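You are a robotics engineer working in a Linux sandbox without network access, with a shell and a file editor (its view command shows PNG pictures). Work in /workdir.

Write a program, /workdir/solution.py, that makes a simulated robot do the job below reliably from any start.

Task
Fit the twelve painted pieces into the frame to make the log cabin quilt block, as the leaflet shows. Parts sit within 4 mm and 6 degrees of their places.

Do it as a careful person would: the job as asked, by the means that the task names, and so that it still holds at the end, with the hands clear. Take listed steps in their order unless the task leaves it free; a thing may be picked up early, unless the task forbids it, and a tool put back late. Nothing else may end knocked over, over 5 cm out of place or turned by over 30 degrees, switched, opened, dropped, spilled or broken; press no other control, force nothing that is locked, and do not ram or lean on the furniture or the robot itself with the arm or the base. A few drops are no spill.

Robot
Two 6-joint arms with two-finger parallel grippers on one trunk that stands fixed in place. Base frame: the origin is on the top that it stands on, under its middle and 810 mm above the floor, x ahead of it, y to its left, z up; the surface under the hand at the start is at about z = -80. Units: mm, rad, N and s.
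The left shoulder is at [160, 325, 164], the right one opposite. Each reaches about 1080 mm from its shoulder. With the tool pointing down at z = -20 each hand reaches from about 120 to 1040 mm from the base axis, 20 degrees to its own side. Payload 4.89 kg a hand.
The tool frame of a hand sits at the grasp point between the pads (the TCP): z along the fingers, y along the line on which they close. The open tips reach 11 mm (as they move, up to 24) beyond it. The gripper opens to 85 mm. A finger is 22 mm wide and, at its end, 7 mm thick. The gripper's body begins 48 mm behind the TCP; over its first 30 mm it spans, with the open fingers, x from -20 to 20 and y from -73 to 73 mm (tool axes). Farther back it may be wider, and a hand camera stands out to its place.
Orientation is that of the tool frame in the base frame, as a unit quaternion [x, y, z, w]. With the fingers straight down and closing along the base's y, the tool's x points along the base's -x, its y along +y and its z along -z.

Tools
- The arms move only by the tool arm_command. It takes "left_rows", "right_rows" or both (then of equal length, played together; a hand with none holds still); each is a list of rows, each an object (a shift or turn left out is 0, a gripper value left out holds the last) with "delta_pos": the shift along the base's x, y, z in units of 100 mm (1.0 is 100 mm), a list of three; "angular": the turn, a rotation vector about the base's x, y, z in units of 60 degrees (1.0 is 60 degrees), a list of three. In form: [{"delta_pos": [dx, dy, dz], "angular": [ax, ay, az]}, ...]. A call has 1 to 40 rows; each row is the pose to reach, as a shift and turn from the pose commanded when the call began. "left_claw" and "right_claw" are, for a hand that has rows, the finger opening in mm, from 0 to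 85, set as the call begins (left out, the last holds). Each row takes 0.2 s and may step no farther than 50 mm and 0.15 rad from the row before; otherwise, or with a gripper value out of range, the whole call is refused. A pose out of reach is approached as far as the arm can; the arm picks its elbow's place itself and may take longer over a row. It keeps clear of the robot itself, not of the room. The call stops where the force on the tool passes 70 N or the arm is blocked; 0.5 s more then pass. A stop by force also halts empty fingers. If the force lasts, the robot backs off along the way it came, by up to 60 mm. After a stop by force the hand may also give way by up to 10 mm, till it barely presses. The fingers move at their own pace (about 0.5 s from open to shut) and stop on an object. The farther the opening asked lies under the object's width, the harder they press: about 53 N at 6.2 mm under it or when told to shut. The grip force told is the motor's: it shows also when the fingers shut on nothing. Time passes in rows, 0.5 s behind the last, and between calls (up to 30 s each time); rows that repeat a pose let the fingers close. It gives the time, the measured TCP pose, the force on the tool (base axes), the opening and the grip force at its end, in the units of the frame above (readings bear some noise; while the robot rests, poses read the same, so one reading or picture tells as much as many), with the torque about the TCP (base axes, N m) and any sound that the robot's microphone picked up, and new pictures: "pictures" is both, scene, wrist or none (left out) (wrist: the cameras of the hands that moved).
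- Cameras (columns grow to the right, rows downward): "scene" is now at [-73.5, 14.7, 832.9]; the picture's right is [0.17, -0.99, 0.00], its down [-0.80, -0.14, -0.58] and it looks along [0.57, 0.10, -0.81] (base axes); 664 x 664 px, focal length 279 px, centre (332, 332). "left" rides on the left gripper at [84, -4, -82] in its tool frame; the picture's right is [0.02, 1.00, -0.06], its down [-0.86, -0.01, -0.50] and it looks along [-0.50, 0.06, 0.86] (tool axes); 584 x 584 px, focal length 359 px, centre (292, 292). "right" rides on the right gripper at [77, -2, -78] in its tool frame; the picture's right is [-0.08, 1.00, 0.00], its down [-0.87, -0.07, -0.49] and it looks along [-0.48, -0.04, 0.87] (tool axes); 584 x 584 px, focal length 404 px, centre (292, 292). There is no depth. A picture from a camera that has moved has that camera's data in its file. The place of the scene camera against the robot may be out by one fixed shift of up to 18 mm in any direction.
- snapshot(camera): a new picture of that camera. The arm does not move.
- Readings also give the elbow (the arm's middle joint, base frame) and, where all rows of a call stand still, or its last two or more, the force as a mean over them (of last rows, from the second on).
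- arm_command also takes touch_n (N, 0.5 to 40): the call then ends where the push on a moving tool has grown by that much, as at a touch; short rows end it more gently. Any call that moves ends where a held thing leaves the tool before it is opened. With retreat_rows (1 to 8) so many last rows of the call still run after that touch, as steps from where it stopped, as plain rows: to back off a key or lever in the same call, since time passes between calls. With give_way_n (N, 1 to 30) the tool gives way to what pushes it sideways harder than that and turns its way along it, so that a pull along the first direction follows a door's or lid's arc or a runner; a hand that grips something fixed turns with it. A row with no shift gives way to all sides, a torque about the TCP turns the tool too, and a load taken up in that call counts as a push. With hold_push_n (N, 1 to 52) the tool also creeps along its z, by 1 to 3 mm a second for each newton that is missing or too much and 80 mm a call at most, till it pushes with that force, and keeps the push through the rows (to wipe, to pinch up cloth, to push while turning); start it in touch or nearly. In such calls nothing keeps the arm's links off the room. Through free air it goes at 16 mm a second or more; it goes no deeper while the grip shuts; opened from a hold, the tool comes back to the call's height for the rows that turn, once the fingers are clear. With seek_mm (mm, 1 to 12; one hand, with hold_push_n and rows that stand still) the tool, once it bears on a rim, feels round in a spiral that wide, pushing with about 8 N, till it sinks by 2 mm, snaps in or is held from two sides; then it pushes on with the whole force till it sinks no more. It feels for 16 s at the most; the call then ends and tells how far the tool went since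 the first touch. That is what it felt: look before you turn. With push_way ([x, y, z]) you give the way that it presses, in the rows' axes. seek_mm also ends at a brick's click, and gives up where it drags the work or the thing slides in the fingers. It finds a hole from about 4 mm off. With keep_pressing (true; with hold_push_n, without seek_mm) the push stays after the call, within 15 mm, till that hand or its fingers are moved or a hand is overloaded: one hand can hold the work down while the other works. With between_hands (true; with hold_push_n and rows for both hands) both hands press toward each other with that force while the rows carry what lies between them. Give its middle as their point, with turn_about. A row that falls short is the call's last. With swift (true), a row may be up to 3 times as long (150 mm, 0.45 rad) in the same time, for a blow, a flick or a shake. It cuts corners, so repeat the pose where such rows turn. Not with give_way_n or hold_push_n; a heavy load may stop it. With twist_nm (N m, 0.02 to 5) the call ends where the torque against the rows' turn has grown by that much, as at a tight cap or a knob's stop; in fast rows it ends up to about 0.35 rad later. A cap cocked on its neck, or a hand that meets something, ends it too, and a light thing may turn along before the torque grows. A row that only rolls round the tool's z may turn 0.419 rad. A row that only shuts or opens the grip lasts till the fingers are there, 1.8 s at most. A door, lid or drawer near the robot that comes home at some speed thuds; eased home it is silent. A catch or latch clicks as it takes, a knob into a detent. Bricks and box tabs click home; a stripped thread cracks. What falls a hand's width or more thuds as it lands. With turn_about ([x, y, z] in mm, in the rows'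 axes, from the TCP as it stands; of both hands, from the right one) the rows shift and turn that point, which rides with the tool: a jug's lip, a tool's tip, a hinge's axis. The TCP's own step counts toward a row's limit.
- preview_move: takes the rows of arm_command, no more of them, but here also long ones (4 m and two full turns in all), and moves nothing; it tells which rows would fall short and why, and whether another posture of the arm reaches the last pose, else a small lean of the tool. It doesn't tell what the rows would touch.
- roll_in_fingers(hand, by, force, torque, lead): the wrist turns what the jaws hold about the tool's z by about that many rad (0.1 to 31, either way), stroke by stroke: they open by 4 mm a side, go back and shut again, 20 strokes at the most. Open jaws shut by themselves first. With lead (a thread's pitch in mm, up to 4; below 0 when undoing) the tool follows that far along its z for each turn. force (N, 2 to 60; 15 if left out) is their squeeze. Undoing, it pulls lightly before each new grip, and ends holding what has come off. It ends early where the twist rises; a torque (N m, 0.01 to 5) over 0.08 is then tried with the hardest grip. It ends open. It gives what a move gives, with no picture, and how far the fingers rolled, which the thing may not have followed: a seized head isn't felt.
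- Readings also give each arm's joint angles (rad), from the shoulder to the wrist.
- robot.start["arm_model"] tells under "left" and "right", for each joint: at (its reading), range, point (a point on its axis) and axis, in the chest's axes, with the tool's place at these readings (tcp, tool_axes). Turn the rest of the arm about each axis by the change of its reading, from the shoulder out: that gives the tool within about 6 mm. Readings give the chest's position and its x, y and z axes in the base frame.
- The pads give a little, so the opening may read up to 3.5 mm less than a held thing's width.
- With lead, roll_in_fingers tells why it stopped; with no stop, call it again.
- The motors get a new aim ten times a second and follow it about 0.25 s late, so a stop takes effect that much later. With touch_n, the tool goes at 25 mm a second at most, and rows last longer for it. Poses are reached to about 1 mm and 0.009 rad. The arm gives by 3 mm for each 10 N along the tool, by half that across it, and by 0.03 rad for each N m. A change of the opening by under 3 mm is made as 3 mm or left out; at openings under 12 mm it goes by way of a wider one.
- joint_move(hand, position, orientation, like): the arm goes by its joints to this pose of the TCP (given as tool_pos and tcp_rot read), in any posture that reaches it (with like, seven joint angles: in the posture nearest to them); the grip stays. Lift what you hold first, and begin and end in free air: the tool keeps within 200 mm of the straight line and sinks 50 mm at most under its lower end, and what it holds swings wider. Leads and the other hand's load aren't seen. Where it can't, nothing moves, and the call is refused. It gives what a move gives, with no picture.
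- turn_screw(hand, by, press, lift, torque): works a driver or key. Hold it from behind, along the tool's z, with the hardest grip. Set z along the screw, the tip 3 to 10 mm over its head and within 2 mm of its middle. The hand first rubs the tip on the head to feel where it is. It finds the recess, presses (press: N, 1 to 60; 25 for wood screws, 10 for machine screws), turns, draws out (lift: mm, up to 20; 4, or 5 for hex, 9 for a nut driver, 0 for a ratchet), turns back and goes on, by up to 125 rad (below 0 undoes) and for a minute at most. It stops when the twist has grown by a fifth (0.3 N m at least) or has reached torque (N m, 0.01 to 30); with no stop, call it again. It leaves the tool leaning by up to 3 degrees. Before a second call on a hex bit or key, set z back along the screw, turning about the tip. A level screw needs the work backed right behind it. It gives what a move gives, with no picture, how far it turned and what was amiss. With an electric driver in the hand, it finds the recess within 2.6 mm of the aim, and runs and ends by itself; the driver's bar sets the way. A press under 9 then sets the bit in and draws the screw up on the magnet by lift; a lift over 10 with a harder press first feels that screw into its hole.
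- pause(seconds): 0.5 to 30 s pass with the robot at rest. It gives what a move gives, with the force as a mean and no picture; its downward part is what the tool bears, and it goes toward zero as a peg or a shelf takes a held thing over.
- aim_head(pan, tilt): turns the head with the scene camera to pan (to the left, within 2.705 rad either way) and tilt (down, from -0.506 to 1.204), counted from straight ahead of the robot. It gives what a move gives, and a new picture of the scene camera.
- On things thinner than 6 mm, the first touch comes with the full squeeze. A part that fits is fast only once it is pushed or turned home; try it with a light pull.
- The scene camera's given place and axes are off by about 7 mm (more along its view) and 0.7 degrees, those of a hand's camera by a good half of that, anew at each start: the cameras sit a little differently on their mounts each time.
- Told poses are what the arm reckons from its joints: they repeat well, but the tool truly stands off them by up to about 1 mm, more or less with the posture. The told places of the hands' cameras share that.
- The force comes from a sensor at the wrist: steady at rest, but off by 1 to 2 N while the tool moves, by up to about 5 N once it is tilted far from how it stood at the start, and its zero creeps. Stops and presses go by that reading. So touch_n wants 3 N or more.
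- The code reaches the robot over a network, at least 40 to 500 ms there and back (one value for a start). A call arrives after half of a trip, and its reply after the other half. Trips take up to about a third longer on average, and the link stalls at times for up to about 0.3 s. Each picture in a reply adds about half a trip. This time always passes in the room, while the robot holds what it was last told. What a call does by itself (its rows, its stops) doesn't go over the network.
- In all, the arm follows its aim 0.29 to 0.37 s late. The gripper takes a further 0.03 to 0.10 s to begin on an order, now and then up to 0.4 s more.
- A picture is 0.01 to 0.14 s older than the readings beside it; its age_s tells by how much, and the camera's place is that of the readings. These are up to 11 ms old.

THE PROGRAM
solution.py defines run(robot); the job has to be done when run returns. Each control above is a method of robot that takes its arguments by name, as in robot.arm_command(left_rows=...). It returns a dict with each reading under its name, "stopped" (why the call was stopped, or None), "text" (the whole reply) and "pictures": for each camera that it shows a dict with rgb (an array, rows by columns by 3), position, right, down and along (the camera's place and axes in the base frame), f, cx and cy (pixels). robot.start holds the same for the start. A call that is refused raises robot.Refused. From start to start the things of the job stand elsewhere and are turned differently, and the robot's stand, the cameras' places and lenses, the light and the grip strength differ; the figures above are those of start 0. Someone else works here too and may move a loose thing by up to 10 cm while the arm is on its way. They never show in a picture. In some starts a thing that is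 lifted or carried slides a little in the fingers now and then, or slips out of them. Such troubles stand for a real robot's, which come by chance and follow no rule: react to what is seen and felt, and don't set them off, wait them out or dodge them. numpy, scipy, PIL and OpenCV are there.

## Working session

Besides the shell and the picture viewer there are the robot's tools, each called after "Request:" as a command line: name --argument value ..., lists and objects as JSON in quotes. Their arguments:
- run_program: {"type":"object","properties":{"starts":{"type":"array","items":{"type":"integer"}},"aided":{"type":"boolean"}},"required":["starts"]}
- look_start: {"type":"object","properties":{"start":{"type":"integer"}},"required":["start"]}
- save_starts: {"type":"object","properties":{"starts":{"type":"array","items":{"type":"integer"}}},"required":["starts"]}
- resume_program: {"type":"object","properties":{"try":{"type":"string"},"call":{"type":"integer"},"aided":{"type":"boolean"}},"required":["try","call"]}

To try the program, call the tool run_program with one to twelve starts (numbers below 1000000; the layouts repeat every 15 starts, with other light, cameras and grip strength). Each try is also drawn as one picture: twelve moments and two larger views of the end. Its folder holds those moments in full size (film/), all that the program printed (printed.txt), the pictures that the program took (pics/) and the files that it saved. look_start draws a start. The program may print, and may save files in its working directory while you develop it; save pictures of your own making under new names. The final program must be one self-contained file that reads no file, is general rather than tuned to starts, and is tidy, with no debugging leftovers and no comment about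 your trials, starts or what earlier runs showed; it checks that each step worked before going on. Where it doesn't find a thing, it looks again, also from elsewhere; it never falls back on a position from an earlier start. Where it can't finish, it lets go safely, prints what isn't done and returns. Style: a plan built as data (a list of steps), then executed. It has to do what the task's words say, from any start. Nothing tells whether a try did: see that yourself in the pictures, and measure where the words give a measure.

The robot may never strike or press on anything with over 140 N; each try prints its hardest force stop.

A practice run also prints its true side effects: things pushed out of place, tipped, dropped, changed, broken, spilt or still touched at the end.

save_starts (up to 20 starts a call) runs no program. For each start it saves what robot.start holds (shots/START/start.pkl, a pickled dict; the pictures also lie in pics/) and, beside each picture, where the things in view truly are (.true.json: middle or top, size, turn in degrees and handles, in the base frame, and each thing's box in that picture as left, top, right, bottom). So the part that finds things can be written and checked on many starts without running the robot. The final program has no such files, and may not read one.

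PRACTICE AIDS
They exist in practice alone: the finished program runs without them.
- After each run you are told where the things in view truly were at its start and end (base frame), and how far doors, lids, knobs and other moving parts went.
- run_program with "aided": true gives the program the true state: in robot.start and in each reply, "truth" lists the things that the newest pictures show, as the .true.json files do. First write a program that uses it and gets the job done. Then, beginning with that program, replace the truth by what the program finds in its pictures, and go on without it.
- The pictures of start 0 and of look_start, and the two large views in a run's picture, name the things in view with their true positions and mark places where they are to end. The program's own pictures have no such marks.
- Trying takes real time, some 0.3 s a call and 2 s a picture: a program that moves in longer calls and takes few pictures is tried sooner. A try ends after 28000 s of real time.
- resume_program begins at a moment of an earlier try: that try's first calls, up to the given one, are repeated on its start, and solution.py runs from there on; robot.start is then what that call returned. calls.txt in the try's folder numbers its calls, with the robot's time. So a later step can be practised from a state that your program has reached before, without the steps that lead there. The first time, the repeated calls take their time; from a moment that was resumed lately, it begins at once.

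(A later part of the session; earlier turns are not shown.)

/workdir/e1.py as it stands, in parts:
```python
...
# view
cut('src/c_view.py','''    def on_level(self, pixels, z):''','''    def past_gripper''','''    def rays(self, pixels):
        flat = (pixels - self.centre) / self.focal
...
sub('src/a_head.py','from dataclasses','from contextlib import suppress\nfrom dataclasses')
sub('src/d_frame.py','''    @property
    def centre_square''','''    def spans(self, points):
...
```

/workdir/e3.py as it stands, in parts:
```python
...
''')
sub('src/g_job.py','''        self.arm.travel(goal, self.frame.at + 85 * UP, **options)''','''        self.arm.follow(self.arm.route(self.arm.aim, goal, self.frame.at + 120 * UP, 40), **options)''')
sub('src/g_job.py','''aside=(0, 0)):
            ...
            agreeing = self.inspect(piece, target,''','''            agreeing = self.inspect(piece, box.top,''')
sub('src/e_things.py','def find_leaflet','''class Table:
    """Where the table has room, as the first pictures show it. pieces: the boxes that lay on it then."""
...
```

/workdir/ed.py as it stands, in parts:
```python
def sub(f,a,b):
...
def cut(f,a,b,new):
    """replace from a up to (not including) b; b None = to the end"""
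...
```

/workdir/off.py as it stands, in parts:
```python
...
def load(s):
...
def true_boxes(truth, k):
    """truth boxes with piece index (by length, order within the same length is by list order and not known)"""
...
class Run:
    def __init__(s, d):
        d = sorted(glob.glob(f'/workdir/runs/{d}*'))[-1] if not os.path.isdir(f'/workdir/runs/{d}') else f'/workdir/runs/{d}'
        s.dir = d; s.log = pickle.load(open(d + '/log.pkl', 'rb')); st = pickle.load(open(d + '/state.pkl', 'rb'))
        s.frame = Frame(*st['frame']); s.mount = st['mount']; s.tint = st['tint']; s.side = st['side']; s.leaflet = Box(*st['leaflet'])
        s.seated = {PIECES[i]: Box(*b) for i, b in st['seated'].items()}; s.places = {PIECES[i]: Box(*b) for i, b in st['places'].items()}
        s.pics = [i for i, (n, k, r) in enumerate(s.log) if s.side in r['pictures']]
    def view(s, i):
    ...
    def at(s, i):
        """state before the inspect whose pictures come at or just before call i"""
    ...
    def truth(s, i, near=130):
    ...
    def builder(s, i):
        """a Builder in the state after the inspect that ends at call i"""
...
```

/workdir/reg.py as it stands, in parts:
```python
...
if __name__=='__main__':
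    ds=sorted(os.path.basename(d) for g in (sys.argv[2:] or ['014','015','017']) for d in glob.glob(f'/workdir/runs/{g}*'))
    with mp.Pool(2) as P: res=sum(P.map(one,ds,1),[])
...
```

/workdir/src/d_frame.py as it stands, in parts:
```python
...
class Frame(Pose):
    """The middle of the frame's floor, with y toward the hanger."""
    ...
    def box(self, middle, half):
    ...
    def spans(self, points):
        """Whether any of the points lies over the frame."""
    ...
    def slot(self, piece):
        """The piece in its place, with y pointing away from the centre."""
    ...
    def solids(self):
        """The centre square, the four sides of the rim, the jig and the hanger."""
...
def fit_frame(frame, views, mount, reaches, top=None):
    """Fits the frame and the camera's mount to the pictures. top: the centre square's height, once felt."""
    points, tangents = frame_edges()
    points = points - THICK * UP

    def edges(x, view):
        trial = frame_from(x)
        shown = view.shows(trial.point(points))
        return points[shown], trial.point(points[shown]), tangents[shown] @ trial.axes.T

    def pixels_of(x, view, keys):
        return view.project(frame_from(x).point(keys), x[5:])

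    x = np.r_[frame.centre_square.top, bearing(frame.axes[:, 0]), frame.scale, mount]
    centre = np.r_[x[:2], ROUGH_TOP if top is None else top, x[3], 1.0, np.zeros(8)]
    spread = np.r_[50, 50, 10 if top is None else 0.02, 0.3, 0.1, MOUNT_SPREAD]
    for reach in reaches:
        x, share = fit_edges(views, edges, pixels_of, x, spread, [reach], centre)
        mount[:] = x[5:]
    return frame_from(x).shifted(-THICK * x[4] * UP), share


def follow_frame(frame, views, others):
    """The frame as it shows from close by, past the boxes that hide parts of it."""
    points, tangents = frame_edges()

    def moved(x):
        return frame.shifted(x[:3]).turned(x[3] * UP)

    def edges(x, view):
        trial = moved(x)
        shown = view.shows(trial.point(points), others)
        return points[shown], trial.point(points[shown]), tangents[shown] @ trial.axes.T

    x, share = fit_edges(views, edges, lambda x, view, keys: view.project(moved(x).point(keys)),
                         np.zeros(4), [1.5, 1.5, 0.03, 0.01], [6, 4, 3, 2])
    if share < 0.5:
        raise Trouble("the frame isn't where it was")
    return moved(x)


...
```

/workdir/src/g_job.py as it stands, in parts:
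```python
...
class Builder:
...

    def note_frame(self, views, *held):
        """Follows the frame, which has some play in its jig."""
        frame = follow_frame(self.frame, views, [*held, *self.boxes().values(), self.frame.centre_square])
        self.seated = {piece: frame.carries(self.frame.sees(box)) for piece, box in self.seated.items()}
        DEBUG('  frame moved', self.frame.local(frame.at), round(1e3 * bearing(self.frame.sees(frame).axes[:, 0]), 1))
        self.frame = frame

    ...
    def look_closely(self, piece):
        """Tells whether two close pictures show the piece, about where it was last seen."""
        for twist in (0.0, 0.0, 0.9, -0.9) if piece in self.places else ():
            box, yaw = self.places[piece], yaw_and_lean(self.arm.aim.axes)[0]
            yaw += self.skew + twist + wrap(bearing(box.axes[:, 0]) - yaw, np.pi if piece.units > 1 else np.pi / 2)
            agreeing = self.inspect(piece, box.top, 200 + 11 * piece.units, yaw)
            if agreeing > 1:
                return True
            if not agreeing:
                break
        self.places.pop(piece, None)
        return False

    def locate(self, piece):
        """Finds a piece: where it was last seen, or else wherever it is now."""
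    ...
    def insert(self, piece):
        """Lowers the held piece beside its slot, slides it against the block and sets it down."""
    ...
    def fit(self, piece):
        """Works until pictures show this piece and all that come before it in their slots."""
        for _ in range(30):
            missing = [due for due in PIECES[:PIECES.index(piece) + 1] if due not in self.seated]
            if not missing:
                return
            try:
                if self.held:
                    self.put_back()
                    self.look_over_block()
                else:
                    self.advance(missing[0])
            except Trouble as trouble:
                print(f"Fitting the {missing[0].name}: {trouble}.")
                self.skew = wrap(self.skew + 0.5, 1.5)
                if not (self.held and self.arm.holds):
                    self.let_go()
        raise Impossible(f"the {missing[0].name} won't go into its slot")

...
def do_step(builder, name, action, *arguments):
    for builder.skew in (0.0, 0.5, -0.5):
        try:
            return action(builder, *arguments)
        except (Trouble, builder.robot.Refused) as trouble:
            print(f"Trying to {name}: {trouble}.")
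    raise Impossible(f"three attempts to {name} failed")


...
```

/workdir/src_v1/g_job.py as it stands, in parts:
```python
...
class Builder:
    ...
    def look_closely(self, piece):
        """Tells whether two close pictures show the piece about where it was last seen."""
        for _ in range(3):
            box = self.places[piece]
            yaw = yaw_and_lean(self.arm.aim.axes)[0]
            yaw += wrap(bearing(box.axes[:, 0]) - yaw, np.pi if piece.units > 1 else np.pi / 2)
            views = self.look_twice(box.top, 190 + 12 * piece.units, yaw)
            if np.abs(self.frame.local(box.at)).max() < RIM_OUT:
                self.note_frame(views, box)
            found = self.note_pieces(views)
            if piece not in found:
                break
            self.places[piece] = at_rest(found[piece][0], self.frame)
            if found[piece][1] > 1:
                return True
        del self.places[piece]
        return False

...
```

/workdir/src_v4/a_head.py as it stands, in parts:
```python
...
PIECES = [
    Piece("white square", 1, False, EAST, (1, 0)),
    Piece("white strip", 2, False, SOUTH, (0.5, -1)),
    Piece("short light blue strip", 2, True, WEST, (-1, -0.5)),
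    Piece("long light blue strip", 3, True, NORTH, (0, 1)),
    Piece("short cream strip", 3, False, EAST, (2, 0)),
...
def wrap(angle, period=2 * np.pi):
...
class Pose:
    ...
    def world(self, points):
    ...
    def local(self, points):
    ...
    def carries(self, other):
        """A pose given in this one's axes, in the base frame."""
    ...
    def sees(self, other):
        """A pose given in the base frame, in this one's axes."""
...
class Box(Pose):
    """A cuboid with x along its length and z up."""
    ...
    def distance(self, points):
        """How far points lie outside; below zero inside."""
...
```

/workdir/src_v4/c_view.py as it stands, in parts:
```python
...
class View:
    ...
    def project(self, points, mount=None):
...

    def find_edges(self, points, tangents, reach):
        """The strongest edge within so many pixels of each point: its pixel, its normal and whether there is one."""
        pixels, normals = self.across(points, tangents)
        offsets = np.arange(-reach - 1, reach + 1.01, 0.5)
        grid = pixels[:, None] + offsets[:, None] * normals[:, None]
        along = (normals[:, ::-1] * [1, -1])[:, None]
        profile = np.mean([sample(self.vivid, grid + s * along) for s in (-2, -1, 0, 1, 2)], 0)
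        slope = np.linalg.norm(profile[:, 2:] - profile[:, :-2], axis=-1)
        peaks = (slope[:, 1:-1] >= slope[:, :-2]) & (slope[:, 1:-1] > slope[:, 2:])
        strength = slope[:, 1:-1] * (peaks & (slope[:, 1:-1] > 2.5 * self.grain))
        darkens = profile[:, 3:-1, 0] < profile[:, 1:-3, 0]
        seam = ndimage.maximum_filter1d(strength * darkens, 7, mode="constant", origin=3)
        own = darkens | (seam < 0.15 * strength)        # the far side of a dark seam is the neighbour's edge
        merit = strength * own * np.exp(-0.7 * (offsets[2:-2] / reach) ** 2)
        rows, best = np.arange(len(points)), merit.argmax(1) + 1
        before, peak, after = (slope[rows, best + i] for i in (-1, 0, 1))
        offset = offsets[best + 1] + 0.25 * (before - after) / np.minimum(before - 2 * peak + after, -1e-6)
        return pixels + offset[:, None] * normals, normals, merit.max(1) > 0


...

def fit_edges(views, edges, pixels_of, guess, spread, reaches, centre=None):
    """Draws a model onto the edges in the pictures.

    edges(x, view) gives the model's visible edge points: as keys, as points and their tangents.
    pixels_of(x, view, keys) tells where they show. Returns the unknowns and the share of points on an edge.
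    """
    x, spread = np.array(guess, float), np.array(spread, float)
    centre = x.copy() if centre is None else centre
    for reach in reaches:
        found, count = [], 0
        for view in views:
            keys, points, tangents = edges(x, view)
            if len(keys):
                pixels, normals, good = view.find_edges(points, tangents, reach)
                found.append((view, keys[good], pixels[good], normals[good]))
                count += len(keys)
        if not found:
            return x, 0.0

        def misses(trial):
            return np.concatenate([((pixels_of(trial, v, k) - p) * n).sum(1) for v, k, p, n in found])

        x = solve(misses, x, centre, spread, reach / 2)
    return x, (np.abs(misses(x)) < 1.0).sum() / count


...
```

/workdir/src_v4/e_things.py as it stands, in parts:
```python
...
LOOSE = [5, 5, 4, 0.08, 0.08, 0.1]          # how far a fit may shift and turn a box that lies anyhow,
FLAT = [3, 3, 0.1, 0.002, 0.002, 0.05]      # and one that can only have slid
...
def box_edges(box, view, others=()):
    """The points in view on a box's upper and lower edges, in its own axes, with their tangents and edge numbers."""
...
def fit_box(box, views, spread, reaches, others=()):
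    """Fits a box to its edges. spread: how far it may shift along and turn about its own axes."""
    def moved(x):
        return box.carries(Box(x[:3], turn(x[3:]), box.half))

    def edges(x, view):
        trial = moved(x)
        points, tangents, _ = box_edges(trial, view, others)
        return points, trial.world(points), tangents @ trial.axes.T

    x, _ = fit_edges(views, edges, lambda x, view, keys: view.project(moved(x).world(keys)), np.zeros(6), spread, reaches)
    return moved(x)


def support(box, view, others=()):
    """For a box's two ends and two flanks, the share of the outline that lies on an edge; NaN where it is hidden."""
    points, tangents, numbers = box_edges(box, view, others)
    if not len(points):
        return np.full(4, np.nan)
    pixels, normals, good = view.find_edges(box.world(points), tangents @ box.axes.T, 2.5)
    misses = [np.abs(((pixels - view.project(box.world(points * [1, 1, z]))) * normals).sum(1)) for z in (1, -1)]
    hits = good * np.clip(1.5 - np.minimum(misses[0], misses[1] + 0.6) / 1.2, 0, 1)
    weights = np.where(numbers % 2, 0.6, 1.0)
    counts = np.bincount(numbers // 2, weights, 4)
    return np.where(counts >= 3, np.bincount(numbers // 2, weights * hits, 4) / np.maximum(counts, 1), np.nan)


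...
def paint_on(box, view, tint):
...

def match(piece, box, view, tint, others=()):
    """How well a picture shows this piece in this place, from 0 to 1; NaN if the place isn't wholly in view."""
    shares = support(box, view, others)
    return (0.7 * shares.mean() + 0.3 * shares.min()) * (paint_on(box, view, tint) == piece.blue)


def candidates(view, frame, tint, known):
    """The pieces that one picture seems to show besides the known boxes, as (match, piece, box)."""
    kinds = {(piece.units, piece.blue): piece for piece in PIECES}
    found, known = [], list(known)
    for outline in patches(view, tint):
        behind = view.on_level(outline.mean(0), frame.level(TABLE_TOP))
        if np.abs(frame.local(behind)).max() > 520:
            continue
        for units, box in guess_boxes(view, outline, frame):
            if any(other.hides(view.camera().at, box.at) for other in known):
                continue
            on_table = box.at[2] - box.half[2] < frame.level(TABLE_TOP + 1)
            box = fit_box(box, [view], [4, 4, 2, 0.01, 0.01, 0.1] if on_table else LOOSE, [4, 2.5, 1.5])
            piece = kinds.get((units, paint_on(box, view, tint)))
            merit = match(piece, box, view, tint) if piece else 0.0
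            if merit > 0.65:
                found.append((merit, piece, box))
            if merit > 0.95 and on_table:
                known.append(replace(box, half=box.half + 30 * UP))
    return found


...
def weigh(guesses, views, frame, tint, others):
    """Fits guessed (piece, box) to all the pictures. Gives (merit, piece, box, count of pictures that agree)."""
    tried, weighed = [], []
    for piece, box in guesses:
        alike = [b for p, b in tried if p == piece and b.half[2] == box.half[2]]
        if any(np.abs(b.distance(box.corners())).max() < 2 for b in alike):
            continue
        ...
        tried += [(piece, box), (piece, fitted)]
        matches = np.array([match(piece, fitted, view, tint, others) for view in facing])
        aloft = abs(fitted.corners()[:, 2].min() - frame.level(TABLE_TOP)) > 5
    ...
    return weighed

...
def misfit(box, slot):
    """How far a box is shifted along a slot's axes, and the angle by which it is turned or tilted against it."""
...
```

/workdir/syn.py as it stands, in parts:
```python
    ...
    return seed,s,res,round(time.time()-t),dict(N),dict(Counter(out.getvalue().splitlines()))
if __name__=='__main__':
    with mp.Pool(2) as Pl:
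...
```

```bash
cd /workdir && rm -rf src_v4 && cp -r src src_v4 && python3 - <<'E'
from ed import *
f='src/c_view.py'
sub(f,'''    def find_edges(self, points, tangents, reach):
        """The strongest edge within so many pixels of each point: its pixel, its normal and whether there is one."""
''','''    def find_edges(self, points, tangents, reach, others):
        """The strongest edge within so many pixels of each point: its pixel, its normal and whether there is one.

        Where another box abuts, the far side of a dark seam is that box's edge and doesn't count.
        """
''')
sub(f,'''        own = darkens | (seam < 0.15 * strength)        # the far side of a dark seam is the neighbour's edge
''','''        abuts = np.any([other.distance(points[:, None]) < 5 for other in others], axis=0)
        own = darkens | (seam < 0.15 * strength) | ~abuts
''')
sub(f,'def fit_edges(views, edges, pixels_of, guess, spread, reaches, centre=None):','def fit_edges(views, edges, pixels_of, guess, spread, reaches, others=(), centre=None):')
sub(f,'view.find_edges(points, tangents, reach)','view.find_edges(points, tangents, reach, others)')
f='src/d_frame.py'
sub(f,'[reach], centre)','[reach], centre=centre)')
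sub(f,'[1.5, 1.5, 0.03, 0.01], [6, 4, 3, 2])','[1.5, 1.5, 0.03, 0.01], [6, 4, 3, 2], others)')
f='src/e_things.py'
sub(f,'''    x, _ = fit_edges(views, edges, lambda x, view, keys: view.project(moved(x).world(keys)), np.zeros(6), spread, reaches)
''','''    x, _ = fit_edges(views, edges, lambda x, view, keys: view.project(moved(x).world(keys)),
                     np.zeros(6), spread, reaches, others)
''')
sub(f,'tangents @ box.axes.T, 2.5)','tangents @ box.axes.T, 2.5, others)')
cut(f,'def match(piece','def candidates(','''def match(piece, box, views, tint, others=()):
    """How well each picture shows this piece in this place, from 0 to 1; NaN where it shows too little of the place.

    One side of the box may be hidden, if another picture shows that side.
    """
    shares = np.reshape([support(box, view, others) for view in views], (-1, 4))
    hidden = np.isnan(shares)
    shares = np.where(hidden & (hidden.sum(1, keepdims=True) == 1), np.fmin.reduce(shares, initial=np.nan), shares)
    return (0.7 * shares.mean(1) + 0.3 * shares.min(1)) * [paint_on(box, view, tint) == piece.blue for view in views]


''')
sub(f,'merit = match(piece, box, view, tint) if piece else 0.0','merit = match(piece, box, [view], tint)[0] if piece else 0.0')
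sub(f,'matches = np.array([match(piece, fitted, view, tint, others) for view in facing])','matches = match(piece, fitted, facing, tint, others)')
E
cat > reg2.py <<'E'
"""regression for loose pieces on the table: python3 reg2.py runs..."""
from off import *
import multiprocessing as mp, time
cv2.setNumThreads(1)
def one(d):
    R=Run(d); H=pickle.load(open(R.dir+'/state.pkl','rb'))['history']; out=[]
    for j in sorted(H):
        if H[j]['piece'] is None or H[j]['piece'] not in H[j]['places']: continue
        p=PIECES[H[j]['piece']]; fr=Frame(*H[j]['frame']); b0=Box(*H[j]['places'][H[j]['piece']])
        if fr.spans(b0.at): continue
        V=R.at(j)
        if len(V)<2: continue
        ts=[(b,t) for n,b,t in true_boxes(R.log[R.ij[1]][2]['truth'],fr.scale) if n==p.units and np.linalg.norm(b.at-b0.at)<8]
        if not ts: continue
        others=[R.leaflet,*R.seated.values(),*fr.solids()[:5]]
        m,_,b,n=weigh([(p,b0)],V,fr,R.tint,others)[0]
        out.append((d,R.ij[1],p.name,m,n,b.local(ts[0][0].at),np.degrees(b.tilt),ts[0][1]))
    return out
if __name__=='__main__':
    ds=sorted(os.path.basename(d) for g in sys.argv[1:] for d in glob.glob(f'/workdir/runs/{g}*'))
    with mp.Pool(2) as P: res=sum(P.map(one,ds,1),[])
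    for r in res:
        if r[4]<2 or r[3]<.5 or (r[6]>.1 and r[7]%90==0): print(r[0][:3]+r[0][9:],*r[1:3],round(r[3],2),r[4],r[5].round(1),round(r[6],1),r[7])
    print(len(res),np.percentile([r[3] for r in res],[1,5,25,50]),np.std([r[5] for r in res],0))
E
cp -r src src_new; cp src_v4/* src/; time python3 reg2.py 019 020; cp src_new/* src/; rm -r src_new; echo; time python3 reg2.py 019 020
```

```text
01936 237 long navy strip 0.26 1 [-1.  -1.7 -0.7] 0.0 180
01939 209 long navy strip 0.38 1 [-0.2 -0.4  0.7] 0.0 0
01939 213 long navy strip 0.36 1 [-0.1 -0.7  0.7] 0.0 0
01939 244 long navy strip -0.49 0 [ 0.2  1.7 -2.6] 39.4 0
01942 186 long cream strip -0.6 0 [-0.4 -1.6 -5. ] 41.0 0
02032 247 long navy strip 0.37 2 [-0.8  0.7  0.8] 1.5 0
02032 254 long navy strip 0.34 1 [-0.   0.5  0.1] 0.0 0
02032 256 long navy strip 0.48 2 [-0.1  0.3  0.1] 0.0 0
02032 267 long navy strip 0.02 0 [ 0.5 -0.7  0.1] 0.0 0
02032 271 long navy strip 0.02 0 [-0.5  0.7  0.1] 0.0 0
02032 275 long navy strip 0.03 0 [ 0.6 -0.8  0.1] 0.0 0
02032 279 long navy strip 0.02 0 [ 0.4 -0.7  0.1] 0.0 0
02032 285 long navy strip -0.18 0 [0.5 0.3 0.1] 0.0 0
02032 293 long navy strip -0.06 0 [0.4 0.5 0.1] 0.0 0
02032 301 long navy strip 0.03 0 [-0.4 -0.4  0.1] 0.0 0
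02032 306 long navy strip 0.03 0 [ 0.6 -0.7  0.1] 0.0 0
02032 314 long navy strip 0.01 0 [ 0.6 -0.7  0.1] 0.0 0
02032 328 long navy strip 0.01 0 [ 0.3 -0.9  0.1] 0.0 0
02032 336 long navy strip 0.02 0 [-0.4  0.9  0.1] 0.0 0
02032 348 long navy strip 0.0 0 [-0.5  0.7  0.1] 0.0 0
02038 209 long navy strip 0.39 1 [-0.2 -0.3  0.1] 0.0 0
02038 213 long navy strip 0.4 1 [-0.4 -0.4  0.1] 0.0 0
245 [-0.13  0.03  0.7   0.74] [0.45 0.5  0.6 ]

01939 244 long navy strip -0.49 0 [ 0.1  1.7 -2.5] 39.5 0
01942 186 long cream strip -0.6 0 [-0.4 -1.6 -5. ] 41.0 0
02032 267 long navy strip 0.49 2 [ 0.5 -0.5  0.1] 0.0 0
02032 271 long navy strip 0.44 1 [-0.5  0.6  0.1] 0.0 0
02032 279 long navy strip 0.47 2 [ 0.3 -0.5  0.1] 0.0 0
02032 328 long navy strip 0.44 1 [ 0.3 -0.7  0.1] 0.0 0
245 [0.44 0.62 0.73 0.76] [0.45 0.48 0.59]
real	0m14.609s
user	0m24.375s
sys	0m2.945s

real	0m14.780s
user	0m25.271s
sys	0m2.522s
```

```bash
cd /workdir && python3 - <<'E'
from off import *
R=Run('020_start32')
V=R.at(270); p=R.piece; others=[R.leaflet,*R.seated.values(),*R.frame.solids()[:5]]
b=fit_box(R.places[p],V,LOOSE,[6,4,2.5,1.5],others); print(b.tilt,R.frame.local(b.at))
for v in V:
    print(support(b,v,others))
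    pts,tg,nu=box_edges(b,v)
    px,nr,good=v.find_edges(b.world(pts),tg@b.axes.T,2.5,others)
    for e in np.unique(nu): print(e,(((px-v.project(b.world(pts)))*nr).sum(1))[nu==e].round(1))
E
```

```text
0.027820332042684397 [-273.21   -5.55   -4.85]
[0.97  nan 1.   1.  ]
0 [ 2.  -0.1 -0.1 -0.  -0.  -0.  -0.1]
1 [ 1.9  2.  -0.8]
4 [-0.1 -0.2 -0.1 -0.1 -0.2 -0.  -0.1 -0.  -0.  -0.1  0.   0.   0.   0.1  0.  -0.1 -0.   0.1 -0.1]
6 [ 0.1  0.   0.  -0.   0.   0.  -0.  -0.1 -0.  -0.  -0.   0.   0.   0.   0.   0.   0.   0.   0. ]
7 [ 0.2  0.2  0.2  0.2  0.1  0.1  0.1 -0.1  0.2  0.2]
[0.99 1.   1.   0.26]
0 [0.  0.  0.1 0.1 0.2 0.1 0.1]
1 [0.7 0.8 0.7]
2 [ 0.   0.1  0.  -0.2 -0.2 -0.2 -0.2]
4 [ 0.5  0.5  0.4  0.4  0.4  0.4  0.4  0.5  0.4  0.4  0.3  0.4  0.4  0.4  0.3  0.3  0.3  0.3  0.3 -0.3]
5 [0.  0.1 0.1 0.1 0.1 0.1 0.1 0.2 0.2 0.2]
6 [1.4 1.5 1.5 1.5 1.5 1.5 1.5 1.5 1.5 1.6 1.5 1.5 1.5 1.6 1.5 1.4 1.5 1.5 1.3 1.2]
```

```bash
cd /workdir && python3 - <<'E'
from ed import *
f='src/g_job.py'
sub(f,'''        self.places.pop(piece, None)
        return False
''','''        self.places.pop(piece, None)
        self.vary_pictures()
        return False
''')
sub(f,'''                self.skew = wrap(self.skew + 0.5, 1.5)
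''','''                self.vary_pictures()
''')
sub(f,'''    def note_frame(self''','''    def vary_pictures(self):
        self.skew = wrap(self.skew + 0.45, 1.2)

    def note_frame(self''')
sub(f,'''    for builder.skew in (0.0, 0.5, -0.5):
        try:
            return action(builder, *arguments)
        except (Trouble, builder.robot.Refused) as trouble:
            print(f"Trying to {name}: {trouble}.")
''','''    for _ in range(3):
        try:
            return action(builder, *arguments)
        except (Trouble, builder.robot.Refused) as trouble:
            print(f"Trying to {name}: {trouble}.")
            builder.vary_pictures()
''')
E
./mk.sh; rm -rf /tmp/cand; timeout 575 python3 reg.py ab 017 | tail -40
```

```text
1670 solution.py
01717 254 short navy [-2. 13.  7.] 0 | 2 [0.6 0.4 0.6] 1 False 
01717 322 long navy [-3.  7.  7.] 0 | 2 [-0.1 -0.3  0.3] 1 False 
01718 122 short cream [ -3. -20.  17.] 0 | 2 [-0.8 -0.1 -0.5] 0 False ['white square']
01718 218 long blue [-54.  38.   6.] 0 | 2 [-0.2  0.   0.2] 0 False 
01718 220 long blue [-55.  38.   6.] 0 | 2 [0.1 0.1 0.6] 0 False 
01718 271 long grey [-24.   6.   6.] 0 | 2 [0.2 0.  1. ] 0 False 
01718 431 long navy [0. 1. 3.] 22 | 2 [1.1 0.4 2.2] 17 False 
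01723 46 white [-39. -25.  10.] 28 | 2 [ 0.3 -0.9 -0.5] 23 False 
01723 394 long navy [-22.  15.   7.] 0 | 2 [-0.1  0.3  0.8] 0 False 
01725 205 short grey [  2. -19.  17.] 0 | 2 [ 0.8  0.2 -0.7] 0 False ['short cream strip']
01726 190 short blue [-19. -36.  18.] 0 | 2 [-0.3 -0.1  0.1] 0 False ['short light blue strip']
01726 218 long blue [-55.  43.   7.] 0 | 2 [ 0.1 -0.3  0.6] 0 False 
01726 220 long blue [-55.  43.   7.] 0 | 2 [ 0.1 -0.3  0.3] 0 False 
01729 109 short light blue [ 90. -54.   5.] 14 | 2 [ 0.2 -0.   1.1] 13 False ['white square']
01729 132 short light blue [ 67. -33.  -0.] 0 | 2 [-0.3  0.1  0.4] 0 False ['white square']
189 cases; seated 135 [-0.09  0.04 -0.26] [0.42 0.46 0.34] [1.47 1.69 0.68] time 3.6 8.95608139038086
```

```bash
cd /workdir && python3 - <<'E'
import pickle, numpy as np
for tag in ('p2','ab'):
    res=[r for r in pickle.load(open(f'/tmp/reg_{tag}.pkl','rb')) if r['run'].startswith('017')]
    print(tag,len(res),sum('n' not in r or r['n']<2 for r in res),[(r['run'][9:],r['j']) for r in res if r['lost']], np.std([r['err'] for r in res if r.get('seated')],0))
E
python3 - <<'E'
import sys; sys.path.insert(0,'/workdir')
from off import *
R=Run('017_start29')
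V=R.at(108); fr=follow_frame(R.frame,V,[*R.places.values(),*R.seated.values(),R.frame.centre_square])
seated={q:fr.carries(R.frame.sees(b)) for q,b in R.seated.items()}
q=PIECES[0]; b=seated[q]; others=[o for o in seated.values() if o is not b]+fr.solids()[:5]
s=fit_box(b, V, FLAT, [5, 3, 2, 1.5], others); print(misfit(s,fr.slot(q)),[support(s,v,others) for v in V]); R.truth(109)
E
```

```text
p2 189 2 [('18', 122), ('25', 205), ('26', 190), ('29', 109)] [0.44029423 0.46059187 0.34396257]
ab 189 0 [('18', 122), ('25', 205), ('26', 190), ('29', 109), ('29', 132)] [0.42275828 0.46107084 0.34453751]
(array([-0.23,  2.27, -0.  ]), np.float64(0.0005161210898995896)) [array([1., 1., 1., 1.]), array([1.  , 0.95, 1.  , 0.97])]
   true 1 [26. -0.  9.] 0 0
   true 2 [ 13. -25.   9.] 179 0
   true 2 [30. 78. 14.] 86 166
```

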